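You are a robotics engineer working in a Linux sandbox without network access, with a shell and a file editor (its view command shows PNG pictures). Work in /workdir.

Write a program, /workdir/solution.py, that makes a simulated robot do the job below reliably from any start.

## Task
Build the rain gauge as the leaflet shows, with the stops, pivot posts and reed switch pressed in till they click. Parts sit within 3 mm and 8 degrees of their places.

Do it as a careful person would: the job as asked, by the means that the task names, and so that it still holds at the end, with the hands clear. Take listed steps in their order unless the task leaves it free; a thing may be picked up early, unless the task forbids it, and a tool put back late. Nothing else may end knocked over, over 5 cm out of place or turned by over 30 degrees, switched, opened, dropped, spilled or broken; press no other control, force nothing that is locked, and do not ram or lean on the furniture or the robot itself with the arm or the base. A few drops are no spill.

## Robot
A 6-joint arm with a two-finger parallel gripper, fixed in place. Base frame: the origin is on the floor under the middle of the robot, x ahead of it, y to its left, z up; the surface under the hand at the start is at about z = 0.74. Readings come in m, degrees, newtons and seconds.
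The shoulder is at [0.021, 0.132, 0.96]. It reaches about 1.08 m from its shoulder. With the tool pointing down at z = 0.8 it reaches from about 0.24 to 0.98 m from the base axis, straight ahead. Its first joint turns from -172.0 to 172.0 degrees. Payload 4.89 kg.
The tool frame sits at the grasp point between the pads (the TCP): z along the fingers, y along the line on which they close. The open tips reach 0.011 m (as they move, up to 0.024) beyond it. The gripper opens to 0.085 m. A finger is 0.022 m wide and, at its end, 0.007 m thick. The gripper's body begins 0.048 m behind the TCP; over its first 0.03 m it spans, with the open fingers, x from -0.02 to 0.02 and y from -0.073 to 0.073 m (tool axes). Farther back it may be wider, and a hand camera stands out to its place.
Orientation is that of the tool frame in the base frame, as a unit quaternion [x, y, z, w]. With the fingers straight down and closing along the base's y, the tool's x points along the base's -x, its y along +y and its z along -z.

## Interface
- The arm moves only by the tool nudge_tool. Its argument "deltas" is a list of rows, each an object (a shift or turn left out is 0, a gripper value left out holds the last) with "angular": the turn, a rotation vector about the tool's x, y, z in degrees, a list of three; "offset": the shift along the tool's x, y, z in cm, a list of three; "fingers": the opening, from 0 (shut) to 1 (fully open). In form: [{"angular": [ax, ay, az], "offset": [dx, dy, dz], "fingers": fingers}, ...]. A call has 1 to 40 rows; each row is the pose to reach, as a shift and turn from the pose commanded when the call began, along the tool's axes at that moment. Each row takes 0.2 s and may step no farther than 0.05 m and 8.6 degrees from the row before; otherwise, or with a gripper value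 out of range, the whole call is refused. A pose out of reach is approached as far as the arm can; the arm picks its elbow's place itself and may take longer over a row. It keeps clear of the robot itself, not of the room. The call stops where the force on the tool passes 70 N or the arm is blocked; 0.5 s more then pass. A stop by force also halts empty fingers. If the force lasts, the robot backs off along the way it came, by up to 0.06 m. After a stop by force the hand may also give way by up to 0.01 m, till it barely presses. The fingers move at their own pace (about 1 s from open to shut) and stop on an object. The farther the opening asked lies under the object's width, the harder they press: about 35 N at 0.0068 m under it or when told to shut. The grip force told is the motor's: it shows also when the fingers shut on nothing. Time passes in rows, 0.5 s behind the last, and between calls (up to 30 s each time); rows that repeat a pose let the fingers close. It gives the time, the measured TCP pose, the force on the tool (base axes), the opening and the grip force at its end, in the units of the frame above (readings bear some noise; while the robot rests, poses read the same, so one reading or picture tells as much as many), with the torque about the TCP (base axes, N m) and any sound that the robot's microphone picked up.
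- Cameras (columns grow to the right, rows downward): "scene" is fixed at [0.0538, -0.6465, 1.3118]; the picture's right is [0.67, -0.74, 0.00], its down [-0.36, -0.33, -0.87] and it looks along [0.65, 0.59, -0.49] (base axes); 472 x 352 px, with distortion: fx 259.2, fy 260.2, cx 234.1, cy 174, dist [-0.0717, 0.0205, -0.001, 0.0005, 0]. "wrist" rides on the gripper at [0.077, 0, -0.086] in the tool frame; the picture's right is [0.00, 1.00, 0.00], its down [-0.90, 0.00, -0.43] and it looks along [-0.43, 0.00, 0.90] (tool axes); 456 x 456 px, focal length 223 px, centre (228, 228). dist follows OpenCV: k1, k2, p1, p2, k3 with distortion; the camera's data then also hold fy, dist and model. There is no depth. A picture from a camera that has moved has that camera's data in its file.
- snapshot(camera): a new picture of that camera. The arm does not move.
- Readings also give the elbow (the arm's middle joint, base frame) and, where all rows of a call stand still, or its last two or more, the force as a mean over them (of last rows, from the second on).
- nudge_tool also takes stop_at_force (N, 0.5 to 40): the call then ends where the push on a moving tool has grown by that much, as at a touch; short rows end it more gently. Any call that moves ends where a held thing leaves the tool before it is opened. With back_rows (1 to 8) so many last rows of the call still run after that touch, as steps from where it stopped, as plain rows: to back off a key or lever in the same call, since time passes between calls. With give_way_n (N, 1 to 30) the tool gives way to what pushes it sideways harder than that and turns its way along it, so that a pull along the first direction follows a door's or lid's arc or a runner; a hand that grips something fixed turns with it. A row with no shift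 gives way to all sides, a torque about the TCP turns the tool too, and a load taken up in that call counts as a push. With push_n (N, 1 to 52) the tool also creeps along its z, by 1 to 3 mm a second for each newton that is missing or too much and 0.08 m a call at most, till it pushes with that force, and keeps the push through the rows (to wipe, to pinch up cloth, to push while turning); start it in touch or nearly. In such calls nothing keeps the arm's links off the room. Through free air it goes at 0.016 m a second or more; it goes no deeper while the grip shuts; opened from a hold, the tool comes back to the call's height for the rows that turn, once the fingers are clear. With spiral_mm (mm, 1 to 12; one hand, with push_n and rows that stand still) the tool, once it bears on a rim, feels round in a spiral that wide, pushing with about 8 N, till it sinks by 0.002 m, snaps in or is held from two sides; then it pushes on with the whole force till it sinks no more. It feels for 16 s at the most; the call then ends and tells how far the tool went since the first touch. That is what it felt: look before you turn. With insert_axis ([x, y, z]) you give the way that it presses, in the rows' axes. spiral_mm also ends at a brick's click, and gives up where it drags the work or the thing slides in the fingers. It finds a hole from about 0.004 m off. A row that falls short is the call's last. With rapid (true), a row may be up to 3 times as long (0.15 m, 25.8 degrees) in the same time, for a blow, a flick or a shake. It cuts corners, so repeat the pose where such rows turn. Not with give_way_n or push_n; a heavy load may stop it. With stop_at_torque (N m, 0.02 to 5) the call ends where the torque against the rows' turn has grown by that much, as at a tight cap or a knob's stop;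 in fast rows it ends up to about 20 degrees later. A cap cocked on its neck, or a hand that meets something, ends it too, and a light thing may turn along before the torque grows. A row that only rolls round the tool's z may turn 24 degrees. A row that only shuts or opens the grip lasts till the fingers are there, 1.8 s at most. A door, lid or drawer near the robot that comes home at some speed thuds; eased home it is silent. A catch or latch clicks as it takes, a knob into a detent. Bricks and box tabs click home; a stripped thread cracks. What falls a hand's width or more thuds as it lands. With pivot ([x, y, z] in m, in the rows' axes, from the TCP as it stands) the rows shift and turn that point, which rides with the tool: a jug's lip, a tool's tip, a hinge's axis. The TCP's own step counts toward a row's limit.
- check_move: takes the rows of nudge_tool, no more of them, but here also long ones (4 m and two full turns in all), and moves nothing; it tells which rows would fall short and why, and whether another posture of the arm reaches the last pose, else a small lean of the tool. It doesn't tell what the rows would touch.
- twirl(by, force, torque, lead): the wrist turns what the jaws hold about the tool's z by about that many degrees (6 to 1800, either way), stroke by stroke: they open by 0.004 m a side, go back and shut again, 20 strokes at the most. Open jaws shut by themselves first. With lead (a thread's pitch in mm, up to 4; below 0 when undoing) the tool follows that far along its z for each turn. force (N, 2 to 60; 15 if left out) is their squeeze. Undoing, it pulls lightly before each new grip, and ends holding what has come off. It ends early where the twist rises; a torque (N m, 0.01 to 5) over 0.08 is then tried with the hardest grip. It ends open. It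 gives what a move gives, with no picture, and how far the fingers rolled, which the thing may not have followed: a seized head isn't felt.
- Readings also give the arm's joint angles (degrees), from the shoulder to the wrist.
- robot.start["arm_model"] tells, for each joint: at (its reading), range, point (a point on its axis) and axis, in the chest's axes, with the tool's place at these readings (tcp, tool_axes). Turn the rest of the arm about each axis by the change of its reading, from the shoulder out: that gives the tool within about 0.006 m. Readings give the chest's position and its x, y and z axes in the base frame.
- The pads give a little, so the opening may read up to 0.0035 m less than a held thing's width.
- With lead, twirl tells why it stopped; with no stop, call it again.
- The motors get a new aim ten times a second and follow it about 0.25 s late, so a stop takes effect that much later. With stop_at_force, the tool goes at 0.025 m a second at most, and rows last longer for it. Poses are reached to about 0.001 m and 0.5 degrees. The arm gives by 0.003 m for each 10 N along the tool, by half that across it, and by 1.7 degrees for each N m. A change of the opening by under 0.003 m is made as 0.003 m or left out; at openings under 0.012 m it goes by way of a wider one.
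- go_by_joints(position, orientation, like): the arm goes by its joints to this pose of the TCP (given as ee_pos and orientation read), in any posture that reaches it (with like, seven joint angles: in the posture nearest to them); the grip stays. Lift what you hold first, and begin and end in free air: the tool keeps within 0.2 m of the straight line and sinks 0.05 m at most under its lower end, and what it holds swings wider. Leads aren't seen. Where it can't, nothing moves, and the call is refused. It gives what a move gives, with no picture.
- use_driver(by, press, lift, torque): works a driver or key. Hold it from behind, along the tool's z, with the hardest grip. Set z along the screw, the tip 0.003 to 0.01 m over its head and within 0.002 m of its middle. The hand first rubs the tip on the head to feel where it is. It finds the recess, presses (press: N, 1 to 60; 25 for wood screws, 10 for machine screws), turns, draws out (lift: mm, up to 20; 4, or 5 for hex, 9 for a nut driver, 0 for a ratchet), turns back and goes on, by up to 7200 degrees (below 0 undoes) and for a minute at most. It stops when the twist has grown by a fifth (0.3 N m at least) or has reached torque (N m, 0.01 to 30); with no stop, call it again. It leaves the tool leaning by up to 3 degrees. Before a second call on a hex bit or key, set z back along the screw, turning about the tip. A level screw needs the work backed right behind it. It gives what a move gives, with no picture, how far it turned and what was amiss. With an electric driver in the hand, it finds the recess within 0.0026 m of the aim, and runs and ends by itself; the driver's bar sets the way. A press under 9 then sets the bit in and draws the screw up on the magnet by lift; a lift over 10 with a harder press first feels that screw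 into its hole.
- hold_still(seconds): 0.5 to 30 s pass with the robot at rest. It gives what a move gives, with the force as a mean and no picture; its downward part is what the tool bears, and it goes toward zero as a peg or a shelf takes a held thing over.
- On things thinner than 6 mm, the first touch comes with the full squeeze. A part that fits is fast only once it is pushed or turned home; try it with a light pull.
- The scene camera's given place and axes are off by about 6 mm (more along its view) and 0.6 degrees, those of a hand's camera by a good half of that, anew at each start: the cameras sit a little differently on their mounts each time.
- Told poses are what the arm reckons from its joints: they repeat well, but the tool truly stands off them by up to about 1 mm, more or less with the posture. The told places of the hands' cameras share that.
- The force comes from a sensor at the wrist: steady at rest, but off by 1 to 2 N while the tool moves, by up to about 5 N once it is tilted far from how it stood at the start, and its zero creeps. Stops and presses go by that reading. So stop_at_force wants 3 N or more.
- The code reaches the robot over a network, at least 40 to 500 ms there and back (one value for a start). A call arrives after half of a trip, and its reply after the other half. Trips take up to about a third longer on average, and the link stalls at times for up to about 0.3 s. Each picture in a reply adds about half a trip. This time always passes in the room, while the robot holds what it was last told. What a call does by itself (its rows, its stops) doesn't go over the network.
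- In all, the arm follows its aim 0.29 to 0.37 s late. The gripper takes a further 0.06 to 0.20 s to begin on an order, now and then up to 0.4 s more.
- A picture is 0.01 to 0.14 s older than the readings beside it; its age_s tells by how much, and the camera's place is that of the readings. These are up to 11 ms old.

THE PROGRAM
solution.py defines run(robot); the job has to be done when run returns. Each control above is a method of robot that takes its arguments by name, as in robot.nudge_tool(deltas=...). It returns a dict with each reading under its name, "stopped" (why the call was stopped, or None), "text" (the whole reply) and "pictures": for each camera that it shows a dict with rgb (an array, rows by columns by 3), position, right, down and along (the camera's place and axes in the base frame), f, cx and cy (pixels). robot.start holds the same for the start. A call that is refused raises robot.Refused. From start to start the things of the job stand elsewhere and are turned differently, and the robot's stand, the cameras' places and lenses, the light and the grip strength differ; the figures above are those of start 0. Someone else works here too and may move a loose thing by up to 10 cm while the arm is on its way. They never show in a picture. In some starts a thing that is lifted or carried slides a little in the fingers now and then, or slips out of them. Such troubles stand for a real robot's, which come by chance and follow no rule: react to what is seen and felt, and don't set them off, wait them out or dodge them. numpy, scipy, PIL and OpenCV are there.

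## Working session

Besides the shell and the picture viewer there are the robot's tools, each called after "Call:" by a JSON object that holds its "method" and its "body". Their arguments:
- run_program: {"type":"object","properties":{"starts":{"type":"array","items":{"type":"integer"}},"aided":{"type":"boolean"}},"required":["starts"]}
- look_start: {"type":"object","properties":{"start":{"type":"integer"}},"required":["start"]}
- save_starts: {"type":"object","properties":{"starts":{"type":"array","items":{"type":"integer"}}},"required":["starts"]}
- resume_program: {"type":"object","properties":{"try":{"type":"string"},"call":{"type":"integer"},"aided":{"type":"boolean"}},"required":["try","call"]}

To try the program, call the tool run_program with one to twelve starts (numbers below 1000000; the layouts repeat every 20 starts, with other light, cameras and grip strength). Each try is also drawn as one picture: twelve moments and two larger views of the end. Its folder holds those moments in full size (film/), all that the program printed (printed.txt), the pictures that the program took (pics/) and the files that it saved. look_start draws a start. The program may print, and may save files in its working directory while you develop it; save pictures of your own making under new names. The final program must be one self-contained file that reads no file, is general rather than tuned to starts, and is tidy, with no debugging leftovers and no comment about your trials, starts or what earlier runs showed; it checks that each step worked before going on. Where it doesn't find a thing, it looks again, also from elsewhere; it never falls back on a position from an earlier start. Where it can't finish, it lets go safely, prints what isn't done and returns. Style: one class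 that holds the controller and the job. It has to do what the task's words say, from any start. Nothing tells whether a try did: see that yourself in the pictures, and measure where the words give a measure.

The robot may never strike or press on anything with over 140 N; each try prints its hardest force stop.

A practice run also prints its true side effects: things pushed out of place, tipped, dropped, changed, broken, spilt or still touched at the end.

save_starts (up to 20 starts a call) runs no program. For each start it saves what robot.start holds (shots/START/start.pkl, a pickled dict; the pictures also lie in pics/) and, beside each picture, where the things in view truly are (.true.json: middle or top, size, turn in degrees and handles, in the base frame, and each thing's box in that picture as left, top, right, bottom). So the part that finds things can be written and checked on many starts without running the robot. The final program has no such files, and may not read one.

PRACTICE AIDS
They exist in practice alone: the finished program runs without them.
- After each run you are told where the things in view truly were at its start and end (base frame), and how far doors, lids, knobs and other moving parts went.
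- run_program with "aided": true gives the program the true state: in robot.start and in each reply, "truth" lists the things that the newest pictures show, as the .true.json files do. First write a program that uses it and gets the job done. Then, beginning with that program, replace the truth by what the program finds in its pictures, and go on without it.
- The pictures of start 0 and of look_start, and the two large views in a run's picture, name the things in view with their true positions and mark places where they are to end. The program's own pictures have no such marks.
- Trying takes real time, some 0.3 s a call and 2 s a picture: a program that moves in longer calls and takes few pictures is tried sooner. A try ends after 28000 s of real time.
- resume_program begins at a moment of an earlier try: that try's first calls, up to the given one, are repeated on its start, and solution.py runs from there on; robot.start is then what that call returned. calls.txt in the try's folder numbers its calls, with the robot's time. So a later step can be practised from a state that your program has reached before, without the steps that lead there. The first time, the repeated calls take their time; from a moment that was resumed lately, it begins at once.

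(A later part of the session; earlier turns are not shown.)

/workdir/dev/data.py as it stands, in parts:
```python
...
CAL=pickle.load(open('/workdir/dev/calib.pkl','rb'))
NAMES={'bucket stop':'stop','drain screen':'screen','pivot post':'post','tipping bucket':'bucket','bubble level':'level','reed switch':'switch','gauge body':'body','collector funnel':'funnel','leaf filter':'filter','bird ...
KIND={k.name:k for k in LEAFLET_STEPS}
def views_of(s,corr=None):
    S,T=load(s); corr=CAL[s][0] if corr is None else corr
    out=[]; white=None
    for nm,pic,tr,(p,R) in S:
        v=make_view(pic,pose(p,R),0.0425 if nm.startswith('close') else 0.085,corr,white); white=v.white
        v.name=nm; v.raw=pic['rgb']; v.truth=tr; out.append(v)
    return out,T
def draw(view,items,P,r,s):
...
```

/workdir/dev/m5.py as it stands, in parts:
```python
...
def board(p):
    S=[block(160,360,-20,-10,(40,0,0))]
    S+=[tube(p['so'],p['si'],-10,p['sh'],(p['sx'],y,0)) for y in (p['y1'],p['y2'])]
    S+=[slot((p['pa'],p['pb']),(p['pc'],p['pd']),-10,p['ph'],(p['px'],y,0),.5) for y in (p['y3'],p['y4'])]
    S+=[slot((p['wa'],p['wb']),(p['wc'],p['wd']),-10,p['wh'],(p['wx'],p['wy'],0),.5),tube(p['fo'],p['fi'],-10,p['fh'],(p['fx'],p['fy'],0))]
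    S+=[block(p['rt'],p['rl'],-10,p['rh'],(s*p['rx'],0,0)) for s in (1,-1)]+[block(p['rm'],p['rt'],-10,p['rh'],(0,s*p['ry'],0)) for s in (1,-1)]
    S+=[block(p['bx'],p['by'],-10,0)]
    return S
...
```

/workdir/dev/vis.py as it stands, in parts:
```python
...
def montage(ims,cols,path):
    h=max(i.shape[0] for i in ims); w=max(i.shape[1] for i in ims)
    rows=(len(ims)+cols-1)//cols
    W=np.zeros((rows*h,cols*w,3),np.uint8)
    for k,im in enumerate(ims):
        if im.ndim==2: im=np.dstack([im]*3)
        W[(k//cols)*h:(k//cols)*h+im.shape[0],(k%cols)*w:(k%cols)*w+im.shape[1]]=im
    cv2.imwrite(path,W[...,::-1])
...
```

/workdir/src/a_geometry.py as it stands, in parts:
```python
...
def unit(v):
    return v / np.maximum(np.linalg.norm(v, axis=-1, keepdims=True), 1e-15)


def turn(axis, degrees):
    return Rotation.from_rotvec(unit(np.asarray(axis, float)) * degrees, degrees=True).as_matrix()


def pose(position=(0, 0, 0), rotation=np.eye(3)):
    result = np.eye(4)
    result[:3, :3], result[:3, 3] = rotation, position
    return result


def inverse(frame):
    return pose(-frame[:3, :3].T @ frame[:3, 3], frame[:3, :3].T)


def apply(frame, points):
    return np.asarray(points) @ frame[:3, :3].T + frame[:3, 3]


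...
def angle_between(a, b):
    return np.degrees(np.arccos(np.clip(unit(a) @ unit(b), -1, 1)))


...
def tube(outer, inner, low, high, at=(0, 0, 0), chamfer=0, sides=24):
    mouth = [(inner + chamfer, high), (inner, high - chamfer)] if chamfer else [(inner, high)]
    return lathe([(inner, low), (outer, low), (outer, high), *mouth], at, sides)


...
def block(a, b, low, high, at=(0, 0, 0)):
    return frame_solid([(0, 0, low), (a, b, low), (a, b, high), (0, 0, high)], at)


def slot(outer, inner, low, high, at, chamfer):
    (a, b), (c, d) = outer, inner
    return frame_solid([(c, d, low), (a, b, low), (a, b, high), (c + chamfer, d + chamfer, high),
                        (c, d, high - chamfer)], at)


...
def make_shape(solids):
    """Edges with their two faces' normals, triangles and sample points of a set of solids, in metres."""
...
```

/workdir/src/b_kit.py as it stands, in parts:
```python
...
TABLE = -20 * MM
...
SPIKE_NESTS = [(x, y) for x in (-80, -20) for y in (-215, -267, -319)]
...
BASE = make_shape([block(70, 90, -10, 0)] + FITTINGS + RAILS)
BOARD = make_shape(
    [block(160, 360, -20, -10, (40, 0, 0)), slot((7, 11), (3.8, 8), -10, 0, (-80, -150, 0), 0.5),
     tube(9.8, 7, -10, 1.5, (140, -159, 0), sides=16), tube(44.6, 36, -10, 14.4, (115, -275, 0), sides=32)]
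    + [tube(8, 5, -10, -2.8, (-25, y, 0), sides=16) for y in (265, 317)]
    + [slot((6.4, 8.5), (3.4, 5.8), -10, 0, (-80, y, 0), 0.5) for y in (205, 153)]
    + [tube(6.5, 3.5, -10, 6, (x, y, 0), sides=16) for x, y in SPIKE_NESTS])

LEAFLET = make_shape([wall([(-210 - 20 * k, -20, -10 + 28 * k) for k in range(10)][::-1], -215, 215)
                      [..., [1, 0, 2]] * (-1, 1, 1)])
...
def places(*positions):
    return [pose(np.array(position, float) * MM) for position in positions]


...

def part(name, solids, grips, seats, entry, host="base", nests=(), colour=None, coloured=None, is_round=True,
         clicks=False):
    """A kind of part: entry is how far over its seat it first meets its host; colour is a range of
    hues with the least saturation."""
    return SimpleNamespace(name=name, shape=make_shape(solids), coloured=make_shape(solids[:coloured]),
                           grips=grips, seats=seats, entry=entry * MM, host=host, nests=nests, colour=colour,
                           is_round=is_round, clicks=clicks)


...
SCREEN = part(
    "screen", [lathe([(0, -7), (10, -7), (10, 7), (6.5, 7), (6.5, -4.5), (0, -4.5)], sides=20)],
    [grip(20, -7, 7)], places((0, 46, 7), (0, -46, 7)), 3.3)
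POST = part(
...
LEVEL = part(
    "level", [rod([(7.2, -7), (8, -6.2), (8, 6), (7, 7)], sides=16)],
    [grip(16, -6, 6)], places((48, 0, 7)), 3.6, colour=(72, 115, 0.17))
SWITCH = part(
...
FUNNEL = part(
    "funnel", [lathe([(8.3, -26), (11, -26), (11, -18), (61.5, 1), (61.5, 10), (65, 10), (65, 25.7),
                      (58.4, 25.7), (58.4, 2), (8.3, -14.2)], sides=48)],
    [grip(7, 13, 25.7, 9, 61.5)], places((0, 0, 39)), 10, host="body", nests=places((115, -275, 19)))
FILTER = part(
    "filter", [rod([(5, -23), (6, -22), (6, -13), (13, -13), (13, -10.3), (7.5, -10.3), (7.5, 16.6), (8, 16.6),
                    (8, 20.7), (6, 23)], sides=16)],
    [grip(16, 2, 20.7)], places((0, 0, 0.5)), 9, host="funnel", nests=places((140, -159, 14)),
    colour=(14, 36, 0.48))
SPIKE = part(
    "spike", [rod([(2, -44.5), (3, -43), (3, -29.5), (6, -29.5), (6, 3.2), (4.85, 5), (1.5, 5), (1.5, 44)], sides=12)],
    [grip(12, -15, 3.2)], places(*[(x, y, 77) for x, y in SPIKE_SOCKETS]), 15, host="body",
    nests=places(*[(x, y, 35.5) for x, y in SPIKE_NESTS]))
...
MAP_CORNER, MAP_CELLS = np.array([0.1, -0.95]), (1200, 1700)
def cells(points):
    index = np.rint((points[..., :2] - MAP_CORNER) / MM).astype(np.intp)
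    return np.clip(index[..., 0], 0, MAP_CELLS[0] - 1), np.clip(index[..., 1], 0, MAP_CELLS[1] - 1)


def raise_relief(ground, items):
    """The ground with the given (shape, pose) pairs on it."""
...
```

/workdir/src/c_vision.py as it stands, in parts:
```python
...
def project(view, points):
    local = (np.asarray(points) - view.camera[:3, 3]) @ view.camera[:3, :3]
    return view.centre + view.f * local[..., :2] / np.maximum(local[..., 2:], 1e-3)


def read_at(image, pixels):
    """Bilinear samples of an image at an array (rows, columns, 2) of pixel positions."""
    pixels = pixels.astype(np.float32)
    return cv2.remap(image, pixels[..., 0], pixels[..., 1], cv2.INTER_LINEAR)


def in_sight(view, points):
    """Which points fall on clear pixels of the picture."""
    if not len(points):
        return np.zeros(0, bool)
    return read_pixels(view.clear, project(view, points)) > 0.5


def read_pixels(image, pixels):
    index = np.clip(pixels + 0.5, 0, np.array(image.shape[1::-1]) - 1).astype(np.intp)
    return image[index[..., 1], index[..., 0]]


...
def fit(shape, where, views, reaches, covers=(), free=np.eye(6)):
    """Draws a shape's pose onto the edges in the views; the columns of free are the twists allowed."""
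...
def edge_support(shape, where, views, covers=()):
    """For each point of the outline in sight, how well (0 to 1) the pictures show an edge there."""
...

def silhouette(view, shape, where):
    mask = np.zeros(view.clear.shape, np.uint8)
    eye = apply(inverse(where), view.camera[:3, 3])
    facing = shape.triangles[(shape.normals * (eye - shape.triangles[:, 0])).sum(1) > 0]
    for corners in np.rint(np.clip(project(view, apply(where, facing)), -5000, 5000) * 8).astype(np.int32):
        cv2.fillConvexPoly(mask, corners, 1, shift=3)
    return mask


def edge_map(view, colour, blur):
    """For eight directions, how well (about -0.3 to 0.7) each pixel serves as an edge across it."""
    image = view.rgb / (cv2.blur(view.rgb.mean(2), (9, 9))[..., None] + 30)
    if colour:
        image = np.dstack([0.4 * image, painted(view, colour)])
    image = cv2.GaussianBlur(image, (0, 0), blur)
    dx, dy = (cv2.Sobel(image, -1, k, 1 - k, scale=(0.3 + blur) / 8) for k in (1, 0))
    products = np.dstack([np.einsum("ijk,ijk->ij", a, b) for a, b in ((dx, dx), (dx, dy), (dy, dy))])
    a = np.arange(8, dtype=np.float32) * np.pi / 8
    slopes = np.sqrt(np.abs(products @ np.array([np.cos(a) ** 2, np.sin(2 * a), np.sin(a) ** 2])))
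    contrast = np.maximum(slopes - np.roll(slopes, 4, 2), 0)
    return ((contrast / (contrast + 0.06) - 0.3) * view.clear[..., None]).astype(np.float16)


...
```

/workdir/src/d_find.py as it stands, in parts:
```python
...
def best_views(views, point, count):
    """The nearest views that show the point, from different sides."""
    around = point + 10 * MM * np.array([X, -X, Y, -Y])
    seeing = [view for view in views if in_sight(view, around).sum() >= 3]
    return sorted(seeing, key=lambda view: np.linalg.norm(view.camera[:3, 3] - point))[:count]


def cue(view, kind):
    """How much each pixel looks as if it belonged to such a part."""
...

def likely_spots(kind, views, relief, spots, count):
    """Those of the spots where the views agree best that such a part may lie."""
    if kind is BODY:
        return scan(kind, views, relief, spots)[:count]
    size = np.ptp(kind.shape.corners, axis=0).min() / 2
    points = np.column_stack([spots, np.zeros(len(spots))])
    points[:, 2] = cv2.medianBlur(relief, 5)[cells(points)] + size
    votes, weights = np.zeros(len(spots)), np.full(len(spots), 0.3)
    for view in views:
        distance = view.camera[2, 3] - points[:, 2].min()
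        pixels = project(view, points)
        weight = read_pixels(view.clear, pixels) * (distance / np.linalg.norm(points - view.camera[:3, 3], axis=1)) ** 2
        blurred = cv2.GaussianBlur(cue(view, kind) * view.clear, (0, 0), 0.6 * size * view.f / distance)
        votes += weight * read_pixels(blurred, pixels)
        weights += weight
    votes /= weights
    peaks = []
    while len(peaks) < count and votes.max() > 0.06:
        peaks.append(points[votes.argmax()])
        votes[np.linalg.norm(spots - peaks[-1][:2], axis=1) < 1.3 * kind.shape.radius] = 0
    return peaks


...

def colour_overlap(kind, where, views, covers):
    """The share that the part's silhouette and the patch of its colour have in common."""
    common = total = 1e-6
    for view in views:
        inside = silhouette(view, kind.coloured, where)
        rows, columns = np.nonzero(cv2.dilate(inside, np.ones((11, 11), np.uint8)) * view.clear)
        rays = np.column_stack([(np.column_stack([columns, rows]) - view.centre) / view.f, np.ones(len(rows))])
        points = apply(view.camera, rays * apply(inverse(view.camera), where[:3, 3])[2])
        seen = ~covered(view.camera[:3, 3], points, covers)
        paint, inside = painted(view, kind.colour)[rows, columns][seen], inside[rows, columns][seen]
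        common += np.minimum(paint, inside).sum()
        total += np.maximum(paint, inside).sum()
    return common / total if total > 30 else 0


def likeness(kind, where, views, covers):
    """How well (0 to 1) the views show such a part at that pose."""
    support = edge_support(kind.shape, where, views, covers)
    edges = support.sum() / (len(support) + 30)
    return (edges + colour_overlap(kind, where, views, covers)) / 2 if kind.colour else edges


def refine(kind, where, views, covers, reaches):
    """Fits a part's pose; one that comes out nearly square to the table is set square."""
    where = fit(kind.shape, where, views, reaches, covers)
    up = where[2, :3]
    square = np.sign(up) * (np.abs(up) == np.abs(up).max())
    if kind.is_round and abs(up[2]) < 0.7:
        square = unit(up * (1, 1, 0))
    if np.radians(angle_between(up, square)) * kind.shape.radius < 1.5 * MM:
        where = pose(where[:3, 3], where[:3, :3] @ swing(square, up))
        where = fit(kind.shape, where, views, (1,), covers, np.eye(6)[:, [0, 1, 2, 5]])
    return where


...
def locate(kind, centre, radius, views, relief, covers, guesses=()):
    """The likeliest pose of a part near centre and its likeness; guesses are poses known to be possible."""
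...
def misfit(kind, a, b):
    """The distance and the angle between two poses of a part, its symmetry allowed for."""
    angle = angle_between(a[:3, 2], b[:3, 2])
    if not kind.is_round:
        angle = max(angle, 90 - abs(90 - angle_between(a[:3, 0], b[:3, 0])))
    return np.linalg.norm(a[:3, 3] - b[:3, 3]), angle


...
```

View /workdir/pics/m.png

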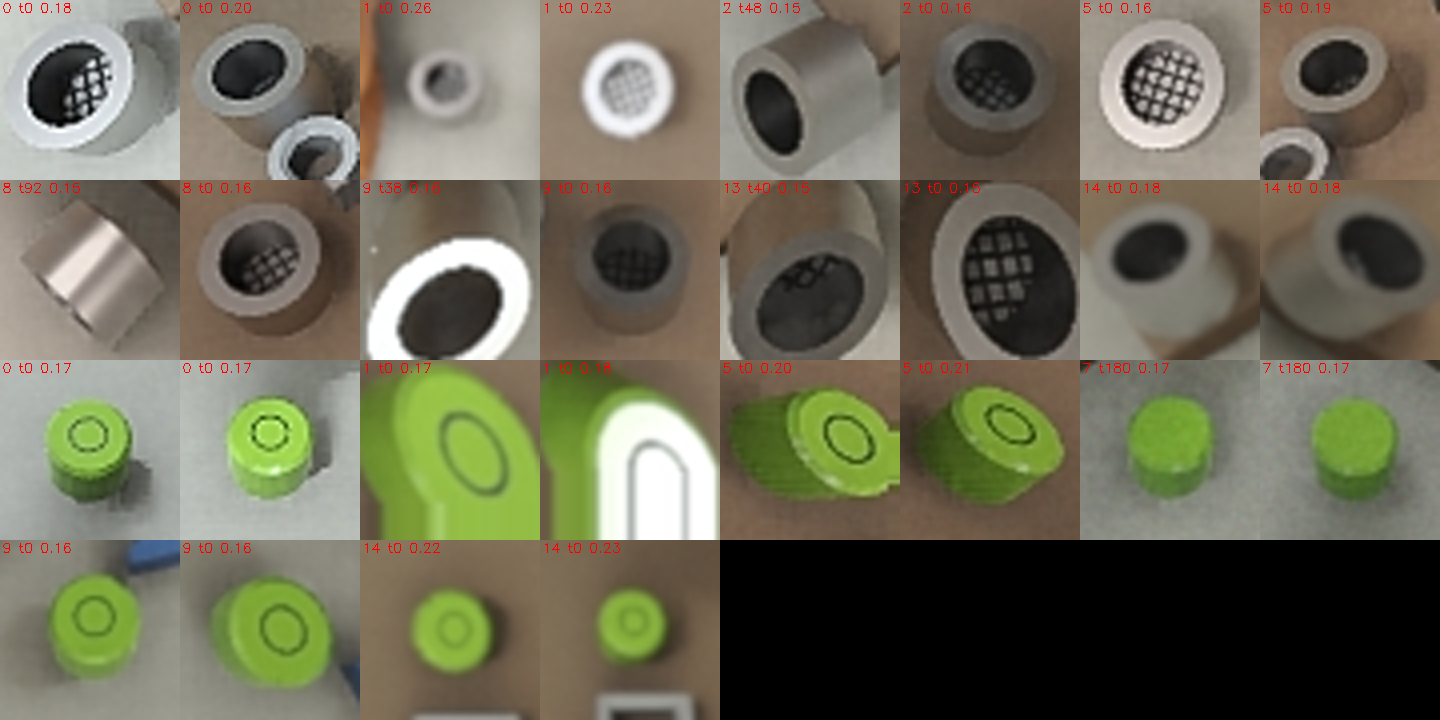

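```bash
cd /workdir/dev && export OMP_NUM_THREADS=1 OPENBLAS_NUM_THREADS=1; cat > t4.py <<'E'
from data import *
ims=[]
V,T=views_of(8)
t=[t for t in T if t['name']=='drain screen'][0]; print(t)
P=np.array(t['centre'])
ax=turn(Z,t['yaw'])@X
for v in best_views(V,P,16):
    d=np.linalg.norm(v.camera[:3,3]-P)
    im=draw(v,[],P,18,5)
    cv2.putText(im,f"{angle_between(v.camera[:3,3]-P,ax):.0f} {d:.2f}",(2,12),0,0.45,(255,0,0),1); ims.append(im)
montage(ims,8,'/workdir/pics/m.png')
E
python3 t4.py
```

```text
{'name': 'drain screen', 'centre': [0.466, 0.199, 0.749], 'size': [0.02, 0.02, 0.014], 'yaw': -93.0, 'tilt': 92, 'foot_top_z': [0.735, 0.764]}
```

View /workdir/pics/m.png

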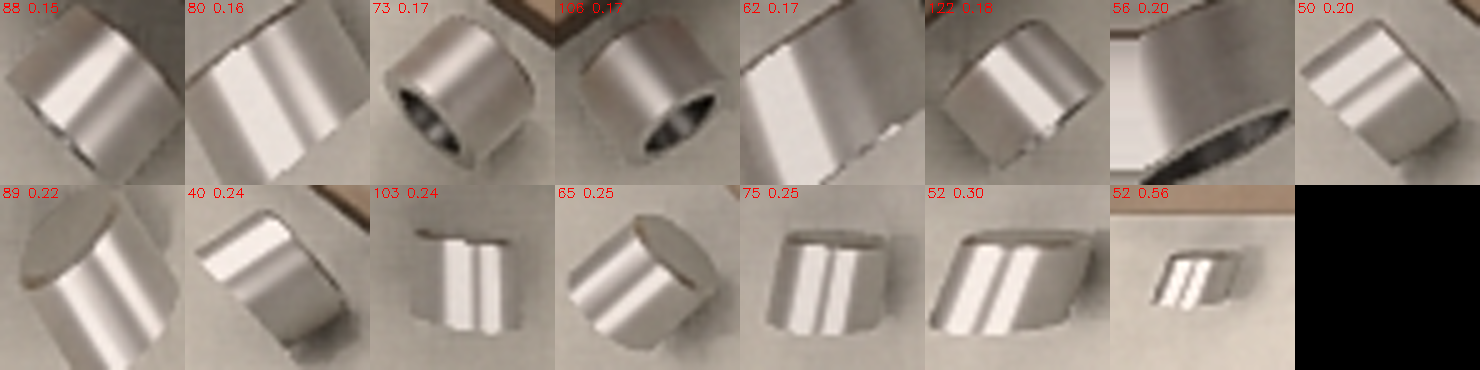

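```bash
cd /workdir && python3 - <<'E'
s=open('src/b_kit.py').read()
s=s.replace('''coloured=None, is_round=True,
         clicks=False):
    """A kind of part: entry is how far over its seat it first meets its host; colour is a range of
    hues with the least saturation."""''','''coloured=None, mark=None,
         is_round=True, clicks=False):
    """A kind of part. entry: how far over its seat it first meets its host. colour: a range of hues and
    the least saturation, of so many of its solids. mark: the radii of a dark and a light circle that
    tell its top from its bottom, and their least contrast."""''')
s=s.replace("is_round=is_round, clicks=clicks)","mark=mark, is_round=is_round, clicks=clicks)")
s=s.replace("places((0, 46, 7), (0, -46, 7)), 3.3)","places((0, 46, 7), (0, -46, 7)), 3.3, mark=(5, 8.3, 0.1))")
s=s.replace("rod([(7.2, -7), (8, -6.2), (8, 6), (7, 7)], sides=16)","rod([(7.2, -7), (8, -6.2), (8, 6.2), (7.2, 7)], sides=16)")
s=s.replace("colour=(72, 115, 0.17))","colour=(72, 115, 0.17), mark=(3.5, 5.8, 0.035))")
open('src/b_kit.py','w').write(s)

s=open('src/d_find.py').read()
s=s.replace('''def likeness(kind, where, views, covers):
    """How well (0 to 1) the views show such a part at that pose."""
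    support = edge_support(kind.shape, where, views, covers)
    edges = support.sum() / (len(support) + 30)
    return (edges + colour_overlap(kind, where, views, covers)) / 2 if kind.colour else edges
''','''def upturned(where):
    return where @ pose(rotation=turn(X, 180))


def mark_shown(kind, where, views):
    """From -1 to 1: whether the end that the pose calls the top is blank or marked; 0 if it isn't seen."""
    dark, light, least = kind.mark
    a = np.arange(24) * np.pi / 12
    circles = apply(where, np.array([[(r * np.cos(b), r * np.sin(b), 7) for b in a] for r in (dark, light)]) * MM)
    total, weights = 0, 0.1
    for view in views:
        weight = unit(view.camera[:3, 3] - where[:3, 3]) @ where[:3, 2] - 0.3
        if weight > 0 and in_sight(view, circles[1]).all():
            inner, outer = np.median(read_at(view.rgb, project(view, circles)).mean(2), axis=1)
            total += weight * np.clip((1 - inner / outer) / least - 1, -1, 1)
            weights += weight
    return total / weights


def right_way_up(kind, where, views):
    """From -1 to 1: whether the marks say that the pose has the part's two ends swapped, or right."""
    return np.clip(mark_shown(kind, where, views) - mark_shown(kind, upturned(where), views), -1, 1)


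def likeness(kind, where, views, covers):
    """How well (0 to 1) the views show such a part at that pose."""
    support = edge_support(kind.shape, where, views, covers)
    edges = support.sum() / (len(support) + 30)
    if kind.colour:
        return (edges + colour_overlap(kind, where, views, covers)) / 2
    return edges + (0.15 * max(0, mark_shown(kind, where, views)) if kind.mark else 0)
''')
s=s.replace('''    where = fit(kind.shape, where, views, reaches, covers)
    up = where[2, :3]''','''    where = fit(kind.shape, where, views, reaches, covers)
    if kind.mark and right_way_up(kind, where, views) < -0.2:
        where = fit(kind.shape, upturned(where), views, reaches[-2:], covers)
    up = where[2, :3]''')
s=s.replace('''def likely_spots(kind, views, relief, spots, count):''','''def likely_spots(kind, views, relief, spots, known, count):''')
s=s.replace('''        blurred = cv2.GaussianBlur(cue(view, kind) * view.clear, (0, 0), 0.6 * size * view.f / distance)
''','''        explained = cv2.dilate(silhouette(view, known), np.ones((7, 7), np.uint8))
        unexplained = cue(view, kind) * view.clear * (1 - explained)
        blurred = cv2.GaussianBlur(unexplained, (0, 0), 0.6 * size * view.f / distance)
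''')
s=s.replace("silhouette(view, kind.coloured, where)","silhouette(view, [(kind.coloured, where)])")
s=s.replace('''def colour_overlap(''','''def cloth_relief(views, base):
    """A relief of the table with whatever large, strongly coloured thing lies on it beside the board."""
    step, table = 10, base[2, 3] + TABLE
    grid = np.mgrid[:MAP_CELLS[0]:step, :MAP_CELLS[1]:step, 5:160:step].transpose(1, 2, 3, 0) * MM
    points = grid + np.r_[MAP_CORNER + step * MM / 2, table]
    seen, missed = np.zeros((2, *grid.shape[:3]))
    for view in views:
        cloth = cv2.morphologyEx((view.hsv[..., 1] > 0.45).astype(np.uint8), cv2.MORPH_CLOSE, np.ones((5, 5)))
        cloth = cv2.morphologyEx(cloth, cv2.MORPH_OPEN, np.ones((25, 25)))
        pixels = project(view, points)
        clear = read_pixels(view.clear, pixels)
        seen += clear
        missed += clear * (1 - read_pixels(cv2.dilate(cloth, np.ones((9, 9))), pixels))
    filled = missed <= 0.1 * seen
    x, y, _ = np.abs(apply(inverse(base), points[:, :, 0]) - (40 * MM, 0, 0)).transpose(2, 0, 1)
    filled[..., 0] &= (seen[..., 0] >= 2) & ((x > 0.17) | (y > 0.37))
    height = np.cumprod(filled, axis=2).sum(2) * step * MM
    return np.kron(table + height, np.ones((step, step))).astype(np.float32)


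def colour_overlap(''')
open('src/d_find.py','w').write(s)

s=open('src/c_vision.py').read()
a=s.index('def silhouette('); b=s.index('def edge_map(')
s=s[:a]+'''def silhouette(view, items):
    """The pixels that the (shape, pose) pairs fill."""
    mask = np.zeros(view.clear.shape, np.uint8)
    for shape, where in items:
        eye = apply(inverse(where), view.camera[:3, 3])
        pixels = project(view, apply(where, shape.triangles[(shape.normals * (eye - shape.triangles[:, 0])).sum(1) > 0]))
        shown = (pixels.max(1) > 0).all(1) & (pixels.min(1) < len(mask)).all(1) & (np.abs(pixels).max((1, 2)) < 3000)
        for corners in np.rint(pixels[shown] * 8).astype(np.int32):
            cv2.fillConvexPoly(mask, corners, 1, shift=3)
    return mask


'''+s[b:]
open('src/c_vision.py','w').write(s)

s=open('src/b_kit.py').read()
a=s.index('BOARD = make_shape('); b=s.index('LEAFLET = ')
s=s[:a]+'''BOARD = make_shape([block(160, 360, -20, -10, (40, 0, 0))])
NESTS = make_shape(
    [slot((7, 11), (3.8, 8), -10, 0, (-80, -150, 0), 0.5), tube(9.8, 7, -10, 1.5, (140, -159, 0), sides=16),
     tube(44.6, 36, -10, 14.4, (115, -275, 0), sides=32)]
    + [tube(8, 5, -10, -2.8, (-25, y, 0), sides=16) for y in (265, 317)]
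    + [slot((6.4, 8.5), (3.4, 5.8), -10, 0, (-80, y, 0), 0.5) for y in (205, 153)]
    + [tube(6.5, 3.5, -10, 6, (x, y, 0), sides=16) for x, y in SPIKE_NESTS])
'''+s[b:]
open('src/b_kit.py','w').write(s)
E
cat > dev/t3.py <<'E'
from data import *
import sys
def compare(kind,W,T):
    c=[t for t in T if NAMES.get(t['name'])==kind.name]
    if not c: return 999,0
    t=min(c,key=lambda t:np.linalg.norm(W[:3,3]-t['centre']))
    return np.linalg.norm(W[:3,3]-t['centre'])*1e3, angle_between(W[:3,2],Z)-t.get('tilt',0)
order=[FUNNEL,FILTER,LEVEL,SCREEN]
if __name__=='__main__':
  for s in map(int,sys.argv[1:]):
    V,T=views_of(s); B=CAL[s][1]; t0=time.time()
    vs=[v for v in V if v.name=='survey' or v.name=='over2']
    ground=cloth_relief(vs+V[:1],B)
    items=[(BASE,B),(BOARD,B),(LEAFLET,B),(NESTS,B)]+[(SPIKE.shape,B@n) for n in SPIKE.nests]
    items+=[(KIND[NAMES[t['name']]].shape,pose(t['centre'])) for t in T if t['name'] in('gauge body','tipping bucket')]
    spots=apply(B,np.array([(x,y,0) for x in np.arange(-0.28,0.21,0.0025) for y in np.arange(-0.48,0.5,0.0025)]))[:,:2]
    spots=spots[ground[cells(spots)]<B[2,3]]
    line=[]
    for kind in order:
        relief=raise_relief(ground,items); covers=items[3:]; t1=time.time()
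        res=[]
        for n,P in enumerate(likely_spots(kind,vs,relief,spots,items[2:]+[(BASE,B)] if kind is not FUNNEL else items[4:],12 if kind is SCREEN else len(kind.seats)+1)):
            ch=best_views(vs,P,4)
            if not ch: continue
            g=[B@n for n in kind.nests if np.linalg.norm((B@n)[:2,3]-P[:2])<kind.shape.radius]
            sc,W=locate(kind,P,0.008+kind.shape.radius/4,ch,relief,covers,g)
            if W is not None and not any(misfit(kind,W,r[1])[0]<0.008 for r in res): res.append((sc,W,n))
        res.sort(key=lambda r:-r[0])
        for sc,W,n in res[:len(kind.seats)]:
            if sc>0.3: items.append((kind.shape,W))
        line.append(kind.name[:4]+' '+' '.join('#%d:%.2f(%.0f,%.0f)'%(n,sc,*compare(kind,W,T)) for sc,W,n in res[:len(kind.seats)+1])+' [%.0fs]'%(time.time()-t1))
    print(s,' | '.join(line),flush=True)
    if s==0: cv2.imwrite('/workdir/pics/m.png',np.clip((raise_relief(ground,items)[::-2,::-2]-0.73)*1500,0,255).astype(np.uint8))
E
cd dev && export OMP_NUM_THREADS=1 OPENBLAS_NUM_THREADS=1; (python3 t3.py 0 2 4 7 8 10 & python3 t3.py 1 3 5 9 13 14; wait)
```

```text
1 funn #0:0.45(4,-2) #1:0.22(100,108) [3s] | filt #1:0.48(411,140) #0:0.37(442,130) [2s] | leve #0:0.77(1,0) [2s] | scre #5:0.84(0,0) #0:0.76(1,0) #3:0.41(284,90) [10s]
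0 funn #0:0.65(0,0) [5s] | filt #1:0.75(0,0) #0:0.44(583,86) [3s] | leve #0:0.78(0,0) [3s] | scre #0:0.73(0,0) #5:0.62(1,0) #4:0.43(321,82) [9s]
3 funn #0:0.62(1,0) #1:0.25(841,109) [4s] | filt #0:0.46(581,90) #1:0.26(583,37) [2s] | leve #0:0.71(0,0) [2s] | scre #4:0.77(0,0) #7:0.74(0,0) #9:0.49(199,90) [8s]
2 funn #0:0.79(1,0) [5s] | filt #1:0.53(547,140) #0:0.08(557,75) [2s] | leve #0:0.68(1,0) [2s] | scre #4:0.77(0,0) #7:0.68(1,3) #3:0.42(305,82) [8s]
5 funn #0:0.78(1,0) [4s] | filt #0:0.78(1,0) #1:0.35(567,90) [3s] | leve #0:0.75(1,0) [2s] | scre #0:0.74(1,0) #5:0.72(1,0) #3:0.56(286,90) [9s]
4 funn #0:0.71(1,0) #1:0.35(175,32) [4s] | filt #0:0.43(427,90) #1:0.26(424,40) [2s] | leve #0:0.79(0,0) [3s] | scre #1:0.77(0,0) #4:0.72(0,0) #3:0.42(288,81) [8s]
9 funn #0:0.77(1,0) [4s] | filt #0:0.33(631,38) #1:0.30(651,82) [1s] | leve #0:0.77(0,0) [2s] | scre #5:0.73(0,0) #0:0.68(1,-2) #2:0.58(300,90) [8s]
7 funn #0:0.74(0,0) [4s] | filt #0:0.78(0,0) #1:0.26(467,138) [2s] | leve #0:0.80(1,0) [2s] | scre #5:0.75(0,0) #6:0.68(0,0) #10:0.43(96,90) [8s]
13 funn #0:0.78(1,0) [4s] | filt #0:0.20(402,86) #1:0.05(395,132) [2s] | leve #0:0.75(1,0) [2s] | scre #0:0.79(1,0) #6:0.73(1,-1) #10:0.46(84,90) [8s]
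8 funn #0:0.77(1,0) [4s] | filt #1:0.40(630,70) #0:0.25(631,86) [2s] | leve #0:0.72(0,0) [2s] | scre #3:0.78(1,0) #8:0.53(104,90) #7:0.44(1,-2) [8s]
14 funn #0:0.43(4,-1) #1:0.15(91,52) [3s] | filt #1:0.41(400,67) #0:0.12(367,78) [2s] | leve #0:0.65(0,0) [2s] | scre #4:0.75(1,0) #7:0.73(1,0) #6:0.41(239,99) [9s]
10 funn #0:0.75(1,0) [4s] | filt #0:0.30(399,90) #1:0.20(386,90) [2s] | leve #0:0.71(1,0) [2s] | scre #2:0.78(1,0) #5:0.72(1,8) #8:0.53(134,90) [8s]
```

View /workdir/pics/m.png

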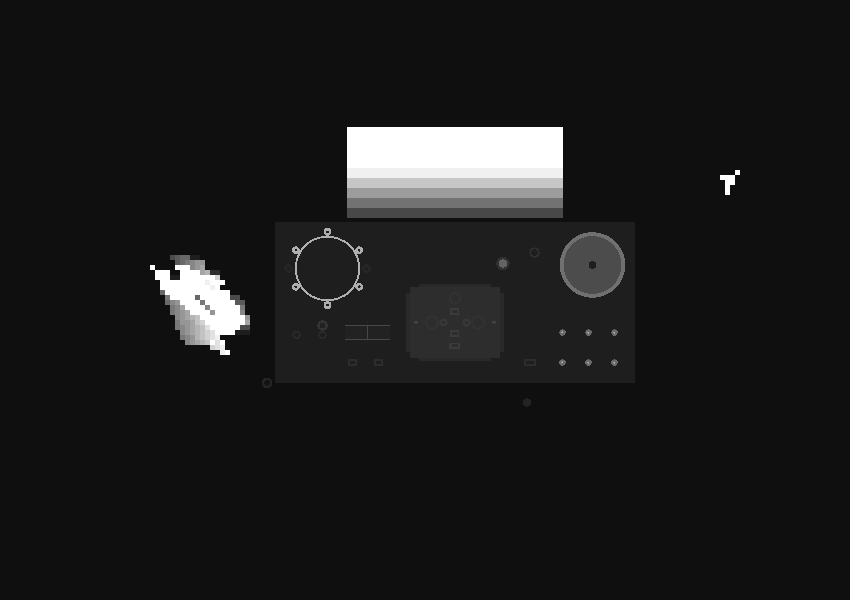

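```bash
cd /workdir/dev && export OMP_NUM_THREADS=1 OPENBLAS_NUM_THREADS=1; cat > t4.py <<'E'
from data import *
for s,name,k in ((3,'bubble level',1),(4,'drain screen',2),(13,'gauge body',1)):
    V,T=views_of(s); B=CAL[s][1]
    c=[t for t in T if t['name']==name]; new=c[-1]
    kind=KIND[NAMES[name]]
    out=[]
    for i,v in enumerate(V):
        if any(t['name']==name and t['centre']==new['centre'] for t in v.truth): break
    for old in c[:-1]:
        W=pose(old['centre'])
        before=best_views(V[2:i],W[:3,3],2); after=best_views(V[i:],W[:3,3],2)
        f=lambda vs: round(likeness(kind,refine(kind,W,vs,(),(1.5,1)),vs,()),2) if vs else None
        out.append((f(before),f(after)))
    print(s,name,'likeness at old place before/after:',out)
V,T=views_of(0); B=CAL[0][1]
v=best_views(V,apply(B,[-0.105,0,-0.01]),1)[0]
g=np.mgrid[-0.13:-0.08:0.0005,-0.08:0.08:0.0005].transpose(1,2,0)
im=read_at(v.rgb,project(v,apply(B,np.dstack([g,np.full(g.shape[:2],-0.01)])))).mean(2)
m=(im>im.max()*0.85)&(g[...,0]>-0.118); print(g[m].min(0),g[m].max(0))
E
python3 t4.py
```

```text
3 bubble level likeness at old place before/after: [(np.float64(0.74), None)]
4 drain screen likeness at old place before/after: [(np.float64(0.75), np.float64(0.74)), (np.float64(0.74), np.float64(0.06))]
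13 gauge body likeness at old place before/after: [(None, np.float64(0.09))]
[-0.1115 -0.057 ] [-0.1035  0.0565]
```

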